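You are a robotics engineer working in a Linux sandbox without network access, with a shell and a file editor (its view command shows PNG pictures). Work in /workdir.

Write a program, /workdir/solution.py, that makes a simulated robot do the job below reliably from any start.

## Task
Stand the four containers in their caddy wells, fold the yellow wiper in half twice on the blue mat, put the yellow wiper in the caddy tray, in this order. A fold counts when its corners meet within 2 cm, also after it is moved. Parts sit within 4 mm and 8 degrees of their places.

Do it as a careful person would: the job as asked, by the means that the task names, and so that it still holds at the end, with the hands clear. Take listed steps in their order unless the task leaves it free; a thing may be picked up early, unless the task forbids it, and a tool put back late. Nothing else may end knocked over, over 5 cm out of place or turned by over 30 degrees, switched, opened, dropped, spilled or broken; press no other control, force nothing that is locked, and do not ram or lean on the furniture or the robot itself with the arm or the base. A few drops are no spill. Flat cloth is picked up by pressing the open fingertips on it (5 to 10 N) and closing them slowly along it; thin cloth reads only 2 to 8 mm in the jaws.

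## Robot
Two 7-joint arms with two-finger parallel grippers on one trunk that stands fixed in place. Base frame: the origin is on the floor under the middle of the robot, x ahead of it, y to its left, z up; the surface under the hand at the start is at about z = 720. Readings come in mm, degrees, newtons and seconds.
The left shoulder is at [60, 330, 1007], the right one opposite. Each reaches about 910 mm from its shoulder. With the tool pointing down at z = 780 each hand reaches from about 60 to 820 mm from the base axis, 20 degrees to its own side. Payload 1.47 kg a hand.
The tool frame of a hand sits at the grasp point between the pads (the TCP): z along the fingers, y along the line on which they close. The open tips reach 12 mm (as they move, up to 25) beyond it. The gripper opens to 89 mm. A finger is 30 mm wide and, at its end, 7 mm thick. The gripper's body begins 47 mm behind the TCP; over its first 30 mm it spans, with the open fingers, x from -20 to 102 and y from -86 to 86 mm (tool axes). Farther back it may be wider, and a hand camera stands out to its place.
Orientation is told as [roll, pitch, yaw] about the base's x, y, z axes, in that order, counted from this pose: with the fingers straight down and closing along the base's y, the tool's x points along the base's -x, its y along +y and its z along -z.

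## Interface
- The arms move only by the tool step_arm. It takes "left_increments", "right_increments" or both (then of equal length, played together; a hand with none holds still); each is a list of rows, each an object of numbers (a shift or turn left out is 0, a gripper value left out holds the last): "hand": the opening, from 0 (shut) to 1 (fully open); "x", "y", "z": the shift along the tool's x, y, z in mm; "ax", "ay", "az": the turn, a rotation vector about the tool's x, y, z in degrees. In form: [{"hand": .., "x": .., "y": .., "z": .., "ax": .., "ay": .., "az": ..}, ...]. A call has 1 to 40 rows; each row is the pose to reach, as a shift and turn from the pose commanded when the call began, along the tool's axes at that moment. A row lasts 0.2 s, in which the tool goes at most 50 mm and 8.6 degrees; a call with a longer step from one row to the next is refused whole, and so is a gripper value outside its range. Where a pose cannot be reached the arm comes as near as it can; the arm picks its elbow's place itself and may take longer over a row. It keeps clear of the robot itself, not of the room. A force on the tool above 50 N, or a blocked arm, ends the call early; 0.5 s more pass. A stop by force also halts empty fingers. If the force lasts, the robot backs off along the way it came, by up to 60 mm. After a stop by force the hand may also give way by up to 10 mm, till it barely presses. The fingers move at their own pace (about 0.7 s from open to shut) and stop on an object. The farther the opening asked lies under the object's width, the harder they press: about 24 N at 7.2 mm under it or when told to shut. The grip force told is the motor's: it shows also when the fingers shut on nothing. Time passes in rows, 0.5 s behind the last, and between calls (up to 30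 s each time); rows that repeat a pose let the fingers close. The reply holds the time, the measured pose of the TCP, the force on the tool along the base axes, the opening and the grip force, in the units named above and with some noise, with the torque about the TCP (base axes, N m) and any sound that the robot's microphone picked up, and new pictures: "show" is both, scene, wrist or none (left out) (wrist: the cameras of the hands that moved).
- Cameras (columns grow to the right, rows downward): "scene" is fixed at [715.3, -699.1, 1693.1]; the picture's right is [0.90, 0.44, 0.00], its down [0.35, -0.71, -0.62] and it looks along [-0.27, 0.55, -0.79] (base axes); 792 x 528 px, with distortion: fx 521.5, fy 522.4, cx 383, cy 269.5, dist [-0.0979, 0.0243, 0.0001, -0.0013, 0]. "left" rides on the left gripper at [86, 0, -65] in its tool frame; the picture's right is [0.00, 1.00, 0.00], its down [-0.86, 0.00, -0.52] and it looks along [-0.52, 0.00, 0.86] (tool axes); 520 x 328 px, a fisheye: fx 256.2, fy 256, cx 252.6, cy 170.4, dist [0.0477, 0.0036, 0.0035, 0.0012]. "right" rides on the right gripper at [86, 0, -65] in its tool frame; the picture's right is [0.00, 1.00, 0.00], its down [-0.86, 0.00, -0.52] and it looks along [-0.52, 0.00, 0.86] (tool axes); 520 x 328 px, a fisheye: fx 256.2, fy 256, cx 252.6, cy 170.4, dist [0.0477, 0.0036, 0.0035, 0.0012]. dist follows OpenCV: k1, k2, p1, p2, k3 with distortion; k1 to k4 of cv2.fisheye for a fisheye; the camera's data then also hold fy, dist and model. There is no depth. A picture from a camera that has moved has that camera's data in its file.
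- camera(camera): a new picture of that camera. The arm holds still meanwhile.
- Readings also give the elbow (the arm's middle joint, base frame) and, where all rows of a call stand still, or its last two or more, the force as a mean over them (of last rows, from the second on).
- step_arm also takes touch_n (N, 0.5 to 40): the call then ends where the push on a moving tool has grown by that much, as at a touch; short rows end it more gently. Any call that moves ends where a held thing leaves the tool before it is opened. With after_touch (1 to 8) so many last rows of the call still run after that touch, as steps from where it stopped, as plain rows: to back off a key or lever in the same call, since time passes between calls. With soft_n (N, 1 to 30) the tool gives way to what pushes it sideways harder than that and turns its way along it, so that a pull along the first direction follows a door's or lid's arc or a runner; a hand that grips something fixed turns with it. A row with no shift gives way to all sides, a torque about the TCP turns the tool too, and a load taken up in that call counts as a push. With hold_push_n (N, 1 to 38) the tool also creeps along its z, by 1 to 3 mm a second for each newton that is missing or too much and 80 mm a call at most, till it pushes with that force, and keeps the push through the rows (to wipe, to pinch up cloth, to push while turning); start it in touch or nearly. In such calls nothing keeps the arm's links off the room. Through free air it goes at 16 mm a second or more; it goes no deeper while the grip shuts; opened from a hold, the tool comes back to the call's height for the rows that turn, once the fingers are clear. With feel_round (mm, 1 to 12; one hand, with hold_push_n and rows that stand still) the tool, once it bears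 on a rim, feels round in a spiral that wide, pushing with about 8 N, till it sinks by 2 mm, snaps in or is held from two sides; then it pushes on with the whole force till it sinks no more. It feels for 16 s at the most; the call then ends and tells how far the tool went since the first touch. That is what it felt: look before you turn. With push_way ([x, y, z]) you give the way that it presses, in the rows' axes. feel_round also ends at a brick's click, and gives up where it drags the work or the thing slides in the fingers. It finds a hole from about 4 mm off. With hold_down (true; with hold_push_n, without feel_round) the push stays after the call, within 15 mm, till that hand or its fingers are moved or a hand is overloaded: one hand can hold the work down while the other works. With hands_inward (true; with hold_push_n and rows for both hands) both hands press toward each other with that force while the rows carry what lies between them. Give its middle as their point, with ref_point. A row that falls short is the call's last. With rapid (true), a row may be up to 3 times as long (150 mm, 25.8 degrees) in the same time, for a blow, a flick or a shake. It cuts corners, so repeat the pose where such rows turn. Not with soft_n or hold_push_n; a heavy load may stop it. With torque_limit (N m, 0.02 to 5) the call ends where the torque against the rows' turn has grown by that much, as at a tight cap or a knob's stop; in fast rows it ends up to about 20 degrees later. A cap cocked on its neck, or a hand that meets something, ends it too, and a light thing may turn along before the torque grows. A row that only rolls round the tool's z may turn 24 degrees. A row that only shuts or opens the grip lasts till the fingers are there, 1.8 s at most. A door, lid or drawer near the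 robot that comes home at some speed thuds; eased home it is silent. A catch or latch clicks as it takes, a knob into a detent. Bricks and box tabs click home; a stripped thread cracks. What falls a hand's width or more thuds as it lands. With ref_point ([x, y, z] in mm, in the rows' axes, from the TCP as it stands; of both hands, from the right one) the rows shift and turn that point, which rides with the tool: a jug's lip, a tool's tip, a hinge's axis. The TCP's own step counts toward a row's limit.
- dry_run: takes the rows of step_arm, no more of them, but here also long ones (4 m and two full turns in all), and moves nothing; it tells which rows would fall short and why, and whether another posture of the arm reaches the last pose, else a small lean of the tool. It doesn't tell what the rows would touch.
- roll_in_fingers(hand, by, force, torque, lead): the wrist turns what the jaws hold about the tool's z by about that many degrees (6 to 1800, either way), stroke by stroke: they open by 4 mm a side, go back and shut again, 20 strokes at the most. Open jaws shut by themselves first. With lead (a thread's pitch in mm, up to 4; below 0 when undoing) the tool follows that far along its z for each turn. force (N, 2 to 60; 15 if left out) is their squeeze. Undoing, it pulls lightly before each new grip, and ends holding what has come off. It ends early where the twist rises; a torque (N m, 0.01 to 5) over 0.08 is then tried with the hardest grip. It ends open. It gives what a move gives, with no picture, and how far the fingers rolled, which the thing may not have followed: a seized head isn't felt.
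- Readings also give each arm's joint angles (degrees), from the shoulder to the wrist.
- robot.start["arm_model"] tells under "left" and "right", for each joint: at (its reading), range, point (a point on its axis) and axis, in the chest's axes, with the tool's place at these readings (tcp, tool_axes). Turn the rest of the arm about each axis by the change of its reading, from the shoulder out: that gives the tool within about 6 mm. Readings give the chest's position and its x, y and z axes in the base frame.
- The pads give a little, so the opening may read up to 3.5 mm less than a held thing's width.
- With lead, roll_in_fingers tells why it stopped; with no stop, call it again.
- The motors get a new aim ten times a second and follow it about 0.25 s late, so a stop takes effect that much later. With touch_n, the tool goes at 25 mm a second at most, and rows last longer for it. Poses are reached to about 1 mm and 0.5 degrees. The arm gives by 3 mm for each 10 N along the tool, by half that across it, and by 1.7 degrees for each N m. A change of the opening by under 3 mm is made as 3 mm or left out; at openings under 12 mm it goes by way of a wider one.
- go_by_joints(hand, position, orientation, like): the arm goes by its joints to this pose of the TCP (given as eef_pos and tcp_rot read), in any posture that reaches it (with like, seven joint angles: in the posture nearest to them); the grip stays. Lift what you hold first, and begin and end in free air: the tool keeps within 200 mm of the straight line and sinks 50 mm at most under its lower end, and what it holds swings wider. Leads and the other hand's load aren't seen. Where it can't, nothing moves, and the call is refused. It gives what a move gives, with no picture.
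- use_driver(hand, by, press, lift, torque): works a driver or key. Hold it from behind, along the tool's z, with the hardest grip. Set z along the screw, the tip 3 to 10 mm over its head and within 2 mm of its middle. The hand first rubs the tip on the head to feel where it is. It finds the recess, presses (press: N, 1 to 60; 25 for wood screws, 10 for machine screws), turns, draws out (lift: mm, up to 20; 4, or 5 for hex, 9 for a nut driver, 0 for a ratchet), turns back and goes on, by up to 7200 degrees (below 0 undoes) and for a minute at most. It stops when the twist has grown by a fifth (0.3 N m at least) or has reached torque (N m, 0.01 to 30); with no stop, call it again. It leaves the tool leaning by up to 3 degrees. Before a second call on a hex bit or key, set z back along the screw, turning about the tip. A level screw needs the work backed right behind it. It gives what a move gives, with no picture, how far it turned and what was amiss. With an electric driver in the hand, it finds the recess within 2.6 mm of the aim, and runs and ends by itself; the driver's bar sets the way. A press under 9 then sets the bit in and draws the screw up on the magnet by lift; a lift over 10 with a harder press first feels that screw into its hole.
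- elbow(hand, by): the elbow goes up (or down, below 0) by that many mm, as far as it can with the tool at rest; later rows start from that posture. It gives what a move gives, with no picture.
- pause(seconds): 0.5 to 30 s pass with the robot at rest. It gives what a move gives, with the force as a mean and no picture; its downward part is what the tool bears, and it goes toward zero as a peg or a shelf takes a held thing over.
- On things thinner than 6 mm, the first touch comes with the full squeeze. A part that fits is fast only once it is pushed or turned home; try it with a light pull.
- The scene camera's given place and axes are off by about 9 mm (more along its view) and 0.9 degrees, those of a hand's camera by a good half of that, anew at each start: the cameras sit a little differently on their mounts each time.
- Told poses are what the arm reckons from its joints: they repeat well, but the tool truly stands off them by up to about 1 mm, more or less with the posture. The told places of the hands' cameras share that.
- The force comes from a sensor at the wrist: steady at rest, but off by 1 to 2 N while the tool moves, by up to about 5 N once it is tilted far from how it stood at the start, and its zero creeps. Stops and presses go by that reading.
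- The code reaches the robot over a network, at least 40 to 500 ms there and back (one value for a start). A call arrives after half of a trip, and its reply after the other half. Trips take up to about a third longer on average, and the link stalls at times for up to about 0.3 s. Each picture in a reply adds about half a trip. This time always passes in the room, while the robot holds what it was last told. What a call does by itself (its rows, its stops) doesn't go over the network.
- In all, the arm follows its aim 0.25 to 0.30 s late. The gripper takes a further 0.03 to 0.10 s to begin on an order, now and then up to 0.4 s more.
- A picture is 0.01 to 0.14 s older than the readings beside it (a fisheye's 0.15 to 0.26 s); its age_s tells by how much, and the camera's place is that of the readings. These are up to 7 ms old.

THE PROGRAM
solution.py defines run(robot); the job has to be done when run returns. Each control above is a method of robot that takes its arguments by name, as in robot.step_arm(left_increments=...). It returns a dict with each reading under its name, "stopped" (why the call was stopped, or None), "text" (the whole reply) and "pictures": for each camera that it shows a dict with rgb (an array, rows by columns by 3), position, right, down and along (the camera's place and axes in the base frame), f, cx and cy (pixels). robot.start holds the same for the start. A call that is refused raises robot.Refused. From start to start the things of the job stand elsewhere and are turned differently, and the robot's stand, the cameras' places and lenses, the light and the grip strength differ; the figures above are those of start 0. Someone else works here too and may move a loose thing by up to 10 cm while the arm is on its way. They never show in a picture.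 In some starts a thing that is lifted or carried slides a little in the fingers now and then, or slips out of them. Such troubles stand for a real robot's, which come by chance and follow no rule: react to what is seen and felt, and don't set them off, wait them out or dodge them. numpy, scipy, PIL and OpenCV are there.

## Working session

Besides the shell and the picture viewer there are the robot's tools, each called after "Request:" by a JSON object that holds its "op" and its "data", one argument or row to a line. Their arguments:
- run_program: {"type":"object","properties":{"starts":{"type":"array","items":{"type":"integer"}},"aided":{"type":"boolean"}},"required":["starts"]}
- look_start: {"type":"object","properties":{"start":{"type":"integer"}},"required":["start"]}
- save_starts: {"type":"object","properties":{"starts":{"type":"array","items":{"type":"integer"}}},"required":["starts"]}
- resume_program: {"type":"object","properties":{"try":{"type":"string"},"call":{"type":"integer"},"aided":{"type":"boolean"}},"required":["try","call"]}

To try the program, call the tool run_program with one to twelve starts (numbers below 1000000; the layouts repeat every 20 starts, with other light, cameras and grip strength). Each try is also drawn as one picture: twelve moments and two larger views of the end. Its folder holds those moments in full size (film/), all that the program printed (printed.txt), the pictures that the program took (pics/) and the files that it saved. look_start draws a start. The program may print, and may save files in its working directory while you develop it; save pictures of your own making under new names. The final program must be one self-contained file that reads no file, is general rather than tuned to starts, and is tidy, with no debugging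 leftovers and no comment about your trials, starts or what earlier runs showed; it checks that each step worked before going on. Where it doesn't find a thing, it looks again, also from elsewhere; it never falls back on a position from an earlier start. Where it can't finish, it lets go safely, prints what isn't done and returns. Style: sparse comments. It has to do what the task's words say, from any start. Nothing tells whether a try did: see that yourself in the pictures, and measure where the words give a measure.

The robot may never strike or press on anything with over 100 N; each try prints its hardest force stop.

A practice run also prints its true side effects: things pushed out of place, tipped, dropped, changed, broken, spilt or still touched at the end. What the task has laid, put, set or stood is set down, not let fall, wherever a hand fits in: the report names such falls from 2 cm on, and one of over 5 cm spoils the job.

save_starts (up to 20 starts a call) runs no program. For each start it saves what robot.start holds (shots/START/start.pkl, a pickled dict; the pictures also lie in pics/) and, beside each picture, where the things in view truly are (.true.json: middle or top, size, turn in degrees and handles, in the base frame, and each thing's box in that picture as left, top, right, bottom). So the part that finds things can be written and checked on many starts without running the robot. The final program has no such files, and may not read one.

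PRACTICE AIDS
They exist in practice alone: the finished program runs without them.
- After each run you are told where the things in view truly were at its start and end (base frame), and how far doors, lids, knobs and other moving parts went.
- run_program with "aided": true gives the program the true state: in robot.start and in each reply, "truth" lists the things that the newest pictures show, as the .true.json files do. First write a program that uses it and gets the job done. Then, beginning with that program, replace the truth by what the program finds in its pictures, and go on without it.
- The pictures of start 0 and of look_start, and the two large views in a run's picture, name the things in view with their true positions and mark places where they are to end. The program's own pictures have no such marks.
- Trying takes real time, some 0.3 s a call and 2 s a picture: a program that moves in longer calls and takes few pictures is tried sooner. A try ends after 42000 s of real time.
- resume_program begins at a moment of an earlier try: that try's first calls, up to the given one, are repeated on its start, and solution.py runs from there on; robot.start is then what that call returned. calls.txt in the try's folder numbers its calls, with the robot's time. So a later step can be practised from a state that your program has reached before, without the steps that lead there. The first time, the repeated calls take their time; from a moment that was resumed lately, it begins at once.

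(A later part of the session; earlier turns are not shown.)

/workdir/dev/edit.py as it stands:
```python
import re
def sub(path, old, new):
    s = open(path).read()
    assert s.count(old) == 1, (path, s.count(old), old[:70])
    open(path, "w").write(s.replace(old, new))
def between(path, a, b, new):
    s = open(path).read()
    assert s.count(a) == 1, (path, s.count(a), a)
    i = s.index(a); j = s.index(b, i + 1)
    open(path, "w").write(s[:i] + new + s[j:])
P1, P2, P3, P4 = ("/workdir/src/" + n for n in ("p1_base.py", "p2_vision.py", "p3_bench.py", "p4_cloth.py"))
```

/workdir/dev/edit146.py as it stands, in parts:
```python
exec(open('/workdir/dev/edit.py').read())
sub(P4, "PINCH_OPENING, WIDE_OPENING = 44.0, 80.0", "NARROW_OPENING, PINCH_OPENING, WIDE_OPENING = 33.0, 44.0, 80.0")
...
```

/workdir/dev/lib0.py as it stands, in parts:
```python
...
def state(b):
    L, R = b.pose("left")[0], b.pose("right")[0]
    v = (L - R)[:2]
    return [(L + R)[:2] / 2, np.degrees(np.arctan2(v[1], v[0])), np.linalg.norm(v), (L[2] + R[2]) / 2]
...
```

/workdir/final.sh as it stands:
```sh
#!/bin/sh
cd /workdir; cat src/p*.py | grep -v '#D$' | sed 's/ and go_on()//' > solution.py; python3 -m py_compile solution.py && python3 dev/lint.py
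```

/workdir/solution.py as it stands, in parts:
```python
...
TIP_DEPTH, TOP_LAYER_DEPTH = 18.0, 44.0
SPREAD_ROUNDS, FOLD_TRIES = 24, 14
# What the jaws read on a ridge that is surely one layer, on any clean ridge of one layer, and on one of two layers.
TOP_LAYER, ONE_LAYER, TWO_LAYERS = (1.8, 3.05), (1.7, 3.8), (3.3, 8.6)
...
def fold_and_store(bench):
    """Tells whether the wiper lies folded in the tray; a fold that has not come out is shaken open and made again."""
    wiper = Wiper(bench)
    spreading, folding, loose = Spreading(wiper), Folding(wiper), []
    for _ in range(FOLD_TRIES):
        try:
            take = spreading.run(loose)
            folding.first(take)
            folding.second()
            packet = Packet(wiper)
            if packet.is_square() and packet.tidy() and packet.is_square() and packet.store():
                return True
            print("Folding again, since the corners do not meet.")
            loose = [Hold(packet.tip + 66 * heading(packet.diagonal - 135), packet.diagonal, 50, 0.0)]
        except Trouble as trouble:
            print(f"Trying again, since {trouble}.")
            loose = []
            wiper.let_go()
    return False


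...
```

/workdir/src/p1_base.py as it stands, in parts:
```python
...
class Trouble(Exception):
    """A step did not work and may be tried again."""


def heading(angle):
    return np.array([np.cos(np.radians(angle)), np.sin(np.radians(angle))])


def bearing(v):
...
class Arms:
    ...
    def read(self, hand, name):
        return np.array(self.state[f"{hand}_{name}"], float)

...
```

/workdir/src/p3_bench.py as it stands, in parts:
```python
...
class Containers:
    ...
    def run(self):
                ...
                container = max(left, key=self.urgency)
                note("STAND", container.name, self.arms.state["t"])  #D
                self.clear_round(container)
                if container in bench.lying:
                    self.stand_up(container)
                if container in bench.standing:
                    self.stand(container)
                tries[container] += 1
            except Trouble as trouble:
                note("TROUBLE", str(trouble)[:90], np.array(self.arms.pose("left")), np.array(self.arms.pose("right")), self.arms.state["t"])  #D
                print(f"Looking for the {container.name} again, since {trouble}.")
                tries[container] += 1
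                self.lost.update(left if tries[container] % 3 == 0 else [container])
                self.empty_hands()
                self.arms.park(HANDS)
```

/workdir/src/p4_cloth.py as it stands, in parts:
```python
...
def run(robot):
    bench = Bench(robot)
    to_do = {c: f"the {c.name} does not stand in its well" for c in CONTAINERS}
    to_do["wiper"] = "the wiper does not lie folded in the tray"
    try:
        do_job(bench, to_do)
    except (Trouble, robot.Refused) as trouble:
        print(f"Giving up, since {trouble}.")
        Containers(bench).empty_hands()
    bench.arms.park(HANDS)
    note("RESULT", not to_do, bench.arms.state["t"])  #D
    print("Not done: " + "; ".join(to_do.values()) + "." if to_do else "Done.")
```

```bash
cd /workdir && cat > /tmp/e3.py <<'EOF'
exec(open('/workdir/dev/edit.py').read())
sub(P1, '''    """A step did not work and may be tried again."""

''', '''    """A step did not work and may be tried again."""


# A picture that shows too little leaves a fit without data, which ends in a ValueError.
SETBACKS = (Trouble, ValueError)

''')
for p in (P3, P4):
    s = open(p).read()
    s = s.replace("except Trouble as trouble:", "except SETBACKS as trouble:").replace("except (Trouble, robot.Refused) as", "except (*SETBACKS, robot.Refused) as")
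    open(p, "w").write(s)
EOF
python3 /tmp/e3.py && ./final.sh && python3 dev/mock.py "[(430,70),(630,-30)]" 3 2>&1 | cut -c1-250 | tail -20
```

```text
attrs never read set()
2065 lines; 0 over 120; longest 120
     WARN [('hands', 6)] [[589, 218, 747, -78, -1, 0], [613, 106, 747, 102, -1, 0]] ['pinch', 'reach_down', 'go', 'move']
     WARN [('hands', 6)] [[589, 218, 747, -78, -1, 0], [613, 106, 747, 102, -1, 0]] ['g', 'second', 'gather', 'pinch']
     WARN [('hands', 6)] [[589, 218, 747, -78, -1, 0], [613, 106, 747, 102, -1, 0]] ['fold_and_store', 'g', 'second', 'gather']
     WARN [('hands', 6)] [[589, 218, 765, -78, -1, 0], [613, 106, 765, 102, -1, 0]] ['gather', 'unpinch', 'rise', 'move']
     WARN [('hands', 6)] [[589, 218, 790, -78, -1, 0], [613, 106, 790, 102, -1, 0]] ['gather', 'unpinch', 'rise', 'move']
     WARN [('hands', 7)] [[589, 218, 900, -78, -1, 0], [612, 106, 900, 102, -2, -2]] ['pinch', 'reach_down', 'rise', 'move']
     WARN [('hands', 6)] [[589, 218, 792, -78, -1, 0], [613, 106, 792, 102, -1, 0]] ['pinch', 'reach_down', 'go', 'move']
     WARN [('hands', 6)] [[589, 218, 747, -78, -1, 0], [613, 106, 747, 102, -1, 0]] ['pinch', 'reach_down', 'go', 'move']
     WARN [('hands', 6)] [[589, 218, 747, -78, -1, 0], [613, 106, 747, 102, -1, 0]] ['g', 'second', 'gather', 'pinch']
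     WARN [('hands', 6)] [[589, 218, 747, -78, -1, 0], [613, 106, 747, 102, -1, 0]] ['fold_and_store', 'g', 'second', 'gather']
     WARN [('hands', 6)] [[589, 218, 765, -78, -1, 0], [613, 106, 765, 102, -1, 0]] ['gather', 'unpinch', 'rise', 'move']
     WARN [('hands', 6)] [[589, 218, 790, -78, -1, 0], [613, 106, 790, 102, -1, 0]] ['gather', 'unpinch', 'rise', 'move']
     WARN [('hands', 7)] [[589, 218, 900, -78, -1, 0], [612, 106, 900, 102, -2, -2]] ['pinch', 'reach_down', 'rise', 'move']
     WARN [('hands', 6)] [[589, 218, 792, -78, -1, 0], [613, 106, 792, 102, -1, 0]] ['pinch', 'reach_down', 'go', 'move']
     WARN [('hands', 6)] [[589, 218, 747, -78, -1, 0], [613, 106, 747, 102, -1, 0]] ['pinch', 'reach_down', 'go', 'move']
     WARN [('hands', 6)] [[589, 218, 747, -78, -1, 0], [613, 106, 747, 102, -1, 0]] ['g', 'second', 'gather', 'pinch']
     WARN [('hands', 7)] [[497, 99, 771, -89, -4, -27], [497, -19, 771, 89, -4, 27]] ['fold_and_store', 'g', 'second', 'sweep']
On the mat, the corners lie 4 mm apart.
In the tray, the corners lie 3 mm apart.
True 371.6000000000003
```

```bash
cd /workdir && grep -H -E "^(wall|RESULT)" runs/146_*/log.txt runs/145_*/log.txt 2>/dev/null; for d in runs/146_*; do echo $d $(stat -c %y $d/v001_left.pkl | cut -c12-19) $(stat -c %y $d/log.txt | cut -c12-19) $(tail -1 $d/calls.txt | cut -c1-60); done; python3 dev/sum.py 146 | cut -c1-220
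```

```text
runs/146_start52/log.txt:RESULT False 832.70
runs/146_start52/log.txt:wall 982.57
runs/146_start53/log.txt:RESULT timeup
runs/146_start53/log.txt:wall 4936.27
runs/146_start54/log.txt:RESULT False 689.50
runs/146_start54/log.txt:wall 789.90
runs/146_start55/log.txt:RESULT False 623.50
runs/146_start55/log.txt:wall 814.53
runs/146_start56/log.txt:RESULT timeup
runs/146_start56/log.txt:wall 4685.43
runs/146_start57/log.txt:RESULT True 1367.20
runs/146_start57/log.txt:wall 3982.30
runs/146_start58/log.txt:RESULT timeup
runs/146_start58/log.txt:wall 4506.22
runs/146_start59/log.txt:RESULT timeup
runs/146_start59/log.txt:wall 4584.94
runs/146_start60/log.txt:RESULT timeup
runs/146_start60/log.txt:wall 4060.33
runs/146_start61/log.txt:RESULT timeup
runs/146_start61/log.txt:wall 4393.04
runs/146_start62/log.txt:RESULT timeup
runs/146_start62/log.txt:wall 4645.71
runs/146_start63/log.txt:RESULT timeup
runs/146_start63/log.txt:wall 4712.57
runs/146_start52 21:06:56 21:23:09 381 832.7 s step_arm
runs/146_start53 21:06:24 22:28:33 667 1354.3 s step_arm
runs/146_start54 21:06:56 21:19:59 354 689.5 s go_by_joints
runs/146_start55 21:06:56 21:20:23 311 623.5 s go_by_joints
runs/146_start56 21:06:23 22:24:22 691 1356.1 s step_arm
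runs/146_start57 21:06:25 22:12:38 723 1367.2 s step_arm
runs/146_start58 21:06:56 22:21:54 637 1366.1 s step_arm
runs/146_start59 21:06:21 22:22:39 688 1387.3 s step_arm
runs/146_start60 21:06:24 22:13:57 635 1221.0 s step_arm
runs/146_start61 21:06:56 22:20:01 650 1377.3 s step_arm
runs/146_start62 21:06:24 22:23:42 713 1363.3 s step_arm
runs/146_start63 21:06:56 22:25:19 743 1375.2 s step_arm
== 52: !(the duster can slipped ) <stopped in row 3 (left hand): the held thing left the tool; the commanded pose is now the measured one> !(a move ended early (stopped in row 3 (left hand): the held t) <stopped in row 1
 RESULT False 832.70
== 53: seated 4 t232 near424
 | l q0.0 c0:16 w10.4>4.8 | b58 !(the wiper cannot be taken where it lies 284.60) | lD q1.2 c3:4 w0.0>0.0 w1.5>1.5 w1.5>1.5 w0.0>0.0 !(the fingers gathered no cloth 370.50) | lD q1.3 c3:2 w0.0>0.0 w0.0>0.0 w2.7>2.7 | b66
== 54: <stopped in row 6 (right hand): the held thing left the tool; the commanded pose is now the measured on> !(a move ended early (stopped in row 6 (right hand): the held ) !(the rinse bottle is not in the fingers ) !
 RESULT False 689.50
== 55: <stopped in row 8 (right hand): the held thing left the tool; the commanded pose is now the measured on> !(a move ended early (stopped in row 8 (right hand): the held ) !(the duster can is not where it was seen ) 
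 RESULT False 623.50
== 56: seated 4 t222 near225
 | l q0.0 c0:36 w9.9>3.8 | b58 r q0.5 c2:3 w2.6>2.6 g286 | b75 l q1.3 c3:3 w2.6>2.6 g245 F | b123 r q0.9 c1:2 w2.6>1.9 g327 | b84 l q1.1 c0:4 w6.1>3.5 g239 | b61 r q0.8 c3:3 w5.1>2.9 g231 | b41 | b70 l q1.0 c1:5 w1.9>1.9
 w2.6,2.6 strip flaw 5.0 [[149,3,4],[146,0,2],[-151,-2,4],[-144,-1,6]] 6 w3.8,4.8 pinched v63 [[119,75,3],[119,71,1],[-122,69,4],[-114,68,6]]
  P [151. 151.] stagger 11.50 heel 5.72 d 135.72 true ([[1,-2,4,-3],[-10,-6,12,4],[1,2,7,8]],24)
  M v66 fan 25.25 curl 4.29 back 0 true ([[1,-2,4,-3],[-10,-6,12,4],[1,2,7,8]],24) REDO 711.90
 | lD q1.0 c3:5 w1.9>1.9 <stopped in row 12 (left hand): the held thing left the tool; the commanded pose is now the measured on> !(a move ended early (stopped in row 12 (left hand): the held ) | l q0.4 c3:10 w2.9>2.9 | 
 w2.6,2.6 strip flaw 4.0 [[-151,-1,1],[145,1,4],[150,-1,12],[-143,1,7]] 6 w12.2,6.7 w11.5,6.1 <stopped in row 1 (left hand): the held thing left the tool; the commanded pose is now the measured one> w8.3,4.8 pinched v77 
  P [151.5 150.5] stagger 9.50 heel 3.84 d 132.54 true ([[3,0,1,-3],[5,6,-1,-11],[5,3,1,9]],18)
  M v80 fan 20.43 curl 4.69 back 4.00 true ([[3,0,1,-3],[5,6,-1,-11],[5,3,1,9]],18) REDO 1131.40
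 | lD q1.0 c2:2 w1.6>1.3 w1.3>1.3 w0.0>0.0 w1.3>1.3 !(the wiper slipped out 1214.30) | l q0.5 c0:3 w2.9>2.9 | b90 r q1.1 c1:2 w4.5>2.6 g250 F | b126 l q1.0 c2:23 w2.9>2.9 g208 F | RESULT timeup
== 57: !(not inserted duster can) !(not inserted lens fluid vial) <stopped in row 4 (left hand): the held thing left the tool; the commanded pose is now the measured one> !(a move ended early (stopped in row 4 (left hand
 | l q0.0 c0:27 w5.1>4.1 | b59 r q1.3 c2:2 w2.4>2.4 g260 | b73 l q1.3 c1:1 w2.4>2.4 g259 OK | m291/289/287 FLAT t529
 w5.1,2.4 w2.7,2.7 strip flaw 2.3 [[149,-2,8],[146,0,1],[-151,-1,1],[-144,2,2]] 6 w8.2,5.4 pinched v84 [[119,72,8],[115,74,1],[-115,75,1],[-106,77,3]]
  P [149.  151.5] stagger 12.50 heel 13.67 d 134.62 true ([[-2,-2,5,-1],[3,6,2,-11],[1,5,5,6]],16)
  M v87 fan 16.51 curl 5.22 back 4.00 true ([[-2,-2,5,-1],[3,6,2,-11],[1,5,5,6]],16)
  P [148.5 151.5] stagger 13.00 heel 14.43 d 134.73 true ([[-2,-2,5,-1],[3,6,2,-11],[1,5,5,6]],16) w4.1
  P [141.  145.5] stagger 8.50 heel 8.76 d 118.68 true ([[1,0,4,-5],[2,6,2,-10],[5,9,10,13]],17)
  M v92 fan 2.88 curl 5.97 back 12.00 true ([[1,0,4,-5],[2,6,2,-10],[5,9,10,13]],17) PASSED 1 REDO 682.20
 | r q0.0 c3:54 w0.0>0.0 w0.0>0.0 !(the fingers gathered no cloth 715.60) | rD q1.1 c1:144 w2.0>2.0 | b80 l q1.3 c1:2 w2.4>2.4 g272 | b66 r q1.3 c2:2 w2.4>2.4 g248 OK | m292/282/276 FLAT t847
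 w2.4,2.4 strip flaw 3.0 [[152,0,7],[145,0,1],[-153,0,3],[-144,1,5]] 6 w5.1,3.7 pinched v101 [[118,74,7],[114,73,1],[-117,73,3],[-105,74,5]]
  P [150. 150.] stagger 10.00 heel 14.84 d 133.18 true ([[0,-2,3,-1],[0,5,4,-9],[1,6,9,9]],14)
  M v104 fan 16.24 curl 7.52 back 4.00 true ([[0,-2,3,-1],[0,5,4,-9],[1,6,9,9]],14)
  P [150. 150.] stagger 10.00 heel 14.69 d 133.07 true ([[0,-2,3,-1],[0,5,4,-9],[1,6,9,9]],14) w8.2
  P [142.5 145.5] stagger 6.00 heel 4.32 d 121.41 true ([[5,0,2,-7],[4,5,2,-11],[5,11,13,12]],20)
  M v109 fan 2.87 curl 7.52 back 15.00 true ([[5,0,2,-7],[4,5,2,-11],[5,11,13,12]],20) PASSED 2 REDO 975.50
 | rD q1.1 c1:144 w2.4>2.4 | b86 l q1.3 c1:2 w2.4>2.4 g286 | b83 r q1.2 c0:1 w2.4>2.4 g248 F | b100 l q1.3 c3:2 w2.4>2.4 g222 OK | m286/260/259 w5.1,2.4 | m286/291/290 FLAT t1197
 w2.4,4.8 w2.7,3.7 strip flaw 7.1 [[-147,0,5],[-149,0,3],[148,1,1],[148,-1,3]] 6 w7.1,5.4 pinched v121 [[-112,71,4],[-114,71,2],[120,72,1],[119,70,3]]
  P [149. 147.] stagger 4.50 heel 3.82 d 137.19 true ([[-2,2,1,-1],[-3,2,1,0],[7,6,4,1]],7)
  M v124 fan 2.85 curl 6.35 back 0 true ([[-2,2,1,-1],[-3,2,1,0],[7,6,4,1]],7)
  P [149. 147.] stagger 4.50 heel 3.82 d 137.06 true ([[-2,2,1,-1],[-3,2,1,0],[7,6,4,1]],7) w6.8
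  P [141.5 143. ] stagger 2.50 heel 5.22 d 120.06 true ([[-4,-1,2,3],[-4,4,1,0],[12,13,9,5]],11)
  M v129 fan 4.74 curl 6.73 back 6.00 true ([[-4,-1,2,3],[-4,4,1,0],[12,13,9,5]],11) PASSED 3 RESULT True 1367.20
== 58: seated 4 t193 near225
 | l q0.0 c3:10 w9.1>8.4 | b73 r q1.3 c1:1 w1.9>1.9 g315 | b68 l q1.3 c0:2 w1.9>1.9 g257 OK | m291/282/279 FLAT t347
 w5.7,2.3 w2.7,2.7 strip flaw 11.5 [[157,-20,1],[-139,7,1],[-154,6,1],[137,7,9]] !(the first fold is uneven 410.10) | lD q0.9 c2:147 w1.5>1.5 w1.5>1.5 w0.8>0.4 w1.5>1.5 <stopped in row 17 (left hand): the held thing left
 w2.3,2.3 strip flaw 6.1 [[-154,-2,4],[142,3,1],[150,2,7],[-137,-3,18]] 6 w7.2,4.2 pinched v56 [[-123,71,4],[115,75,1],[121,75,4],[-104,69,18]]
  P [153.5 148.5] stagger 6.50 heel 5.73 d 135.17 true ([[6,0,2,-9],[12,-2,-6,-3],[8,3,1,24]],26)
  M v59 fan 21.45 curl 16.44 back 4.00 true ([[6,0,2,-9],[12,-2,-6,-3],[8,3,1,24]],26) REDO 902.50
 | lD q1.0 c1:7 w1.9>1.9 <stopped in row 11 (left hand): the held thing left the tool; the commanded pose is now the measured on> !(a move ended early (stopped in row 11 (left hand): the held ) | lD q0.8 c1:152 w2.7>1.9 
== 59: !(the duster can slipped ) seated 4 t212 near223
 | l q0.0 c3:17 w6.0>2.8 | b77 r q1.2 c2:2 w2.8>2.8 g214 OK | m287/239/144 w5.5,5.2 | m288/290/290 FLAT t346
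 w2.5,3.5 strip flaw 3.7 [[149,1,1],[-149,0,1],[-146,0,3],[147,-1,3]] 6 w4.0,4.8 pinched v50 [[109,84,1],[-116,67,1],[-114,67,3],[107,82,3]]
  P [158.  148.5] stagger 6.50 heel 4.73 d 138.06 true ([[-1,3,1,-3],[-8,21,-5,-9],[5,1,6,1]],31)
  M v53 fan 28.24 curl 5.56 back 9.00 true ([[-1,3,1,-3],[-8,21,-5,-9],[5,1,6,1]],31) REDO 431.80
 | l q0.0 c3:51 w2.5>2.5 | b72 r q1.3 c0:2 w2.8>2.8 g325 | b73 l q1.2 c3:2 w3.5>2.0 g246 OK | m294/276/258 w6.5,6.0 | m292/294/293 FLAT t616
 w3.2,3.2 strip flaw 2.0 [[-149,0,3],[-149,-1,1],[151,0,1],[147,1,6]] 6 w4.8,5.5 pinched v61 [[-117,74,3],[-116,72,1],[110,82,1],[107,79,6]]
  P [150.  150.5] stagger 9.50 heel 3.84 d 135.14 true ([[-1,0,3,-2],[3,4,-4,-3],[8,6,6,1]],9)
  M v64 fan 11.16 curl 5.52 back 0 true ([[-1,0,3,-2],[3,4,-4,-3],[8,6,6,1]],9)
  P [149.5 150.5] stagger 10.50 heel 2.85 d 135.20 true ([[-1,0,3,-2],[3,4,-4,-3],[8,6,6,1]],9) w4.5
  P [143.5 146.5] stagger 10.00 heel 5.35 d 122.24 true ([[-3,-2,4,2],[3,4,-1,-5],[12,10,11,6]],11)
  M v69 fan 1.87 curl 5.67 back 5.00 true ([[-3,-2,4,2],[3,4,-1,-5],[12,10,11,6]],11) PASSED 2 REDO 757.70
 | r q0.0 c3:60 w2.8>2.8 | b66 l q1.3 c2:1 w2.8>2.8 g328 | b91 r q1.3 c1:1 w2.0>2.0 g257 OK | m288/245/178 w4.8,5.5 | m292/291/291 FLAT t922
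 w2.8,2.5 strip flaw 6.4 [[-152,0,1],[-145,3,3],[150,-5,1],[147,1,1]] 6 w10.5,4.0 w5.2,5.2 pinched v77 [[-114,73,1],[-103,76,4],[118,73,2],[116,76,1]]
  P [150.5 149. ] stagger 7.50 heel 5.71 d 134.16 true ([[4,-3,-1,0],[3,-10,2,5],[3,8,1,2]],16)
  M v80 fan 17.35 curl 4.73 back 4.00 true ([[4,-3,-1,0],[3,-10,2,5],[3,8,1,2]],16)
  P [150.  149.5] stagger 7.50 heel 4.64 d 133.87 true ([[4,-3,-1,0],[3,-10,2,5],[3,8,1,2]],16) w6.8
  P [137.  141.5] stagger 3.50 heel 3.75 d 123.35 true ([[3,-7,2,1],[2,-10,1,7],[8,12,6,7]],19)
  M v85 fan 6.76 curl 3.28 back 15.00 true ([[3,-7,2,1],[2,-10,1,7],[8,12,6,7]],19) REDO 1074.20
 | r q0.0 c1:50 w9.2>6.5 | b53 !(the wiper lies in a bundle 1115.20) | l q0.7 c2:85 w7.2>2.0 | b70 r q0.0 c1:27 w1.2>1.2 w2.0>2.0 g269 | b84 r q0.0 c0:81 w4.8>2.0 g278 | b81 l q0.7 c1:23 w6.0>2.8 g228 F | b106 r q1.1 c2:
== 60: seated 4 t252 near275
 | l q0.0 c0:54 w3.9>3.6 | b50 !(the wiper lies in a bundle 298.10) | lD q0.9 c3:99 w3.1>3.1 w4.5>3.9 w2.5>2.5 | b97 r q1.2 c1:1 w2.5>2.5 g330 | b79 l q1.3 c2:1 w3.6>3.6 g248 | b50 | b66 r q0.6 c3:1 w2.5>2.5 g235 | b51 |
 w2.5,2.8 strip flaw 9.3 [[152,5,3],[141,6,1],[-154,-14,1],[-139,3,13]] !(the first fold is uneven 730.30) | lD q0.9 c0:2 w2.5>2.5 | b56 r q0.5 c2:6 w2.8>2.8 g361 | b71 lD q1.3 c3:5 w0.0>0.0 w0.0>0.0 w1.7>1.1 <stopped in
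 w2.5,2.8 strip flaw 2.5 [[148,-1,5],[-148,0,1],[-145,0,10],[145,0,12]] 6 w5.9,9.2 <stopped in row 1 (right hand): the held thing left the tool; the commanded pose is now the measured on> w6.7,4.5 pinched v78 [[120,71,5]
  P [147.  147.5] stagger 6.50 heel 15.41 d 136.15 true ([[2,-1,-4,3],[-1,4,-1,-3],[2,7,15,1]],16)
  M v81 fan 9.76 curl 10.19 back 0 true ([[2,-1,-4,3],[-1,4,-1,-3],[2,7,15,1]],16)
  M v83 fan 8.66 curl 6.90 back 0 true ([[2,-1,-3,3],[0,5,-2,-2],[2,6,11,1]],11)
  P [146. 147.] stagger 6.50 heel 16.41 d 136.21 true ([[2,-1,-3,3],[0,5,-2,-2],[2,6,11,1]],11) w8.7
  P [138. 144.] stagger 0 heel 36.88 d 115.85 true ([[6,-4,-6,4],[-4,8,3,-7],[6,11,17,5]],18)
  M v88 fan 4.64 curl 6.55 back 8.00 true ([[6,-4,-6,4],[-4,8,3,-7],[6,11,17,5]],18) PASSED 1 REDO 1221.00
 | RESULT timeup
== 61: !(the duster can slipped ) <stopped in row 5 (right hand): the held thing left the tool; the commanded pose is now the measured on> !(a move ended early (stopped in row 5 (right hand): the held ) seated 4 t276 nea
 | l q0.0 c0:27 w8.3>3.9 | b63 r q0.5 c2:4 w8.3>7.5 w6.5>3.9 g282 | b91 l q1.2 c1:1 w2.3>2.3 <stopped in row 11 (right hand): the held thing left the tool; the commanded pose is now the measured o> !(the wiper slipped ou
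 w6.8,2.3 w4.4,2.9 w2.9,2.9 strip flaw 8.1 [[151,-8,1],[-145,3,1],[-147,0,1],[142,4,1]] !(the first fold is uneven 733.60) | lD q0.9 c2:143 w2.3>2.3 <stopped in row 16 (left hand): the held thing left the tool; the comma
 w2.3,2.3 strip flaw 2.9 [[-147,2,7],[-148,-1,6],[147,-1,1],[148,0,6]] 6 w13.3,4.7 <stopped in row 1 (right hand): the held thing left the tool; the commanded pose is now the measured on> w3.9,4.4 pinched v70 [[-100,83,6
  P [149.5 149.5] stagger 9.50 heel 4.68 d 133.36 true ([[-1,-1,0,2],[-11,8,1,2],[12,16,9,1]],20)
  M v73 fan 22.18 curl 12.79 back 5.00 true ([[-1,-1,0,2],[-11,8,1,2],[12,16,9,1]],20) REDO 1093.10
 | l q0.0 c0:58 w2.3>2.3 | b55 !(the wiper lies in a bundle 1149.20) | lD q0.9 c0:1 w1.6>1.6 w2.1>2.1 | b67 r q0.0 c3:54 w2.9>2.9 g305 | b64 r q1.3 c3:2 w2.3>2.3 g238 F | b113 l q1.1 c2:5 w2.9>2.9 g235 OK | RESULT timeup
== 62: seated 4 t227 near324
 | l q0.0 c3:9 w2.4>2.4 | b106 r q1.3 c2:3 w2.4>2.4 g232 F | b106 l q1.3 c1:2 w2.4>2.4 g198 F | b109 r q0.6 c3:14 w2.9>2.9 g326 | b81 l q0.6 c0:7 w3.3>3.3 g226 | b63 r q0.6 c1:3 w3.3>3.3 g244 | b43 | b70 l q1.2 c2:22 w5.
 w2.4,2.4 strip flaw 3.0 [[149,0,6],[145,1,11],[-146,0,7],[-148,-1,1]] 6 w4.8,4.0 pinched v73 [[100,87,5],[97,84,9],[-114,72,7],[-117,71,1]]
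  P [148.5 152.5] stagger 15.00 heel 7.38 d 134.78 true ([[2,-5,2,1],[-4,-18,11,10],[1,3,10,3]],31)
  M v76 fan 31.00 curl 8.10 back 5.00 true ([[2,-5,2,1],[-4,-18,11,10],[1,3,10,3]],31) REDO 817.80
 | lD q1.0 c0:6 w2.9>2.9 | b67 r q0.8 c0:0 w2.9>2.9 g380 | b83 lD q1.3 c3:1 w1.5>1.5 w0.0>0.0 w2.0>2.0 <stopped in row 1 (left hand): the held thing left the tool; the commanded pose is now the measured one> !(the wiper 
 w2.4,2.4 strip flaw 3.7 [[149,1,2],[-143,2,3],[-149,-5,1],[144,2,1]] 6 w6.4,3.5 pinched v91 [[111,77,2],[-106,79,4],[-112,74,1],[109,77,1]]
  P [150.5 147.5] stagger 4.50 heel 4.69 d 134.43 true ([[-1,0,2,-1],[-5,-4,13,-4],[5,8,5,6]],19)
  M v94 fan 20.21 curl 6.20 back 4.00 true ([[-1,0,2,-1],[-5,-4,13,-4],[5,8,5,6]],19) REDO 1363.30
 | RESULT timeup
== 63: seated 4 t199 near274
 | l q0.0 c0:38 w2.7>2.3 | b69 r q1.2 c1:113 w2.7>2.7 g243 | b67 l q0.9 c0:2 w2.7>2.7 g284 | b105 r q1.2 c3:1 w2.3>2.3 g243 F | b102 l q1.3 c2:4 w2.7>2.7 g249 OK | m291/278/273 FLAT t428
 w2.3,7.1 w3.1,2.7 strip flaw 3.5 [[-149,-1,15],[143,1,6],[150,0,1],[-144,0,3]] 6 w10.7,5.2 w7.1,5.7 pinched v54 [[-115,72,14],[109,76,6],[118,77,1],[-112,74,2]]
  P [151. 148.] stagger 7.00 heel 4.82 d 132.93 true ([[0,-4,4,0],[1,-11,6,4],[21,1,3,12]],23)
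  M v57 fan 22.32 curl 18.46 back 0 true ([[0,-4,4,0],[1,-11,6,4],[21,1,3,12]],23) REDO 547.40
 | l q0.0 c1:59 w2.3>2.3 | b69 r q1.2 c2:2 w2.7>2.7 g327 | b57 l q0.8 c0:4 w2.3>2.3 g385 | b78 rD q1.2 c1:1 w0.0>0.0 w2.1>2.1 g235 OK | m288/278/272 w7.6,10.7 <stopped in row 4 (left hand): the held thing left the tool; 
```

```bash
cd /workdir && cat > /tmp/e4.py <<'EOF'
exec(open('/workdir/dev/edit.py').read())
sub(P4, "SPREAD_ROUNDS, FOLD_TRIES = 24, 14\n", "SPREAD_ROUNDS, WORK_SECONDS = 20, 5400\n")
sub(P4, "    for _ in range(FOLD_TRIES):\n", '    while bench.arms.state["t"] < WORK_SECONDS:\n')
EOF
python3 /tmp/e4.py && ./final.sh && python3 dev/mock.py "[(480,20)]" 3 2>&1 | tail -3; cp solution.py final_151.py; cp -r src src_151
```

```text
attrs never read set()
2065 lines; 0 over 120; longest 120
On the mat, the corners lie 4 mm apart.
In the tray, the corners lie 3 mm apart.
True 359.30000000000024
```

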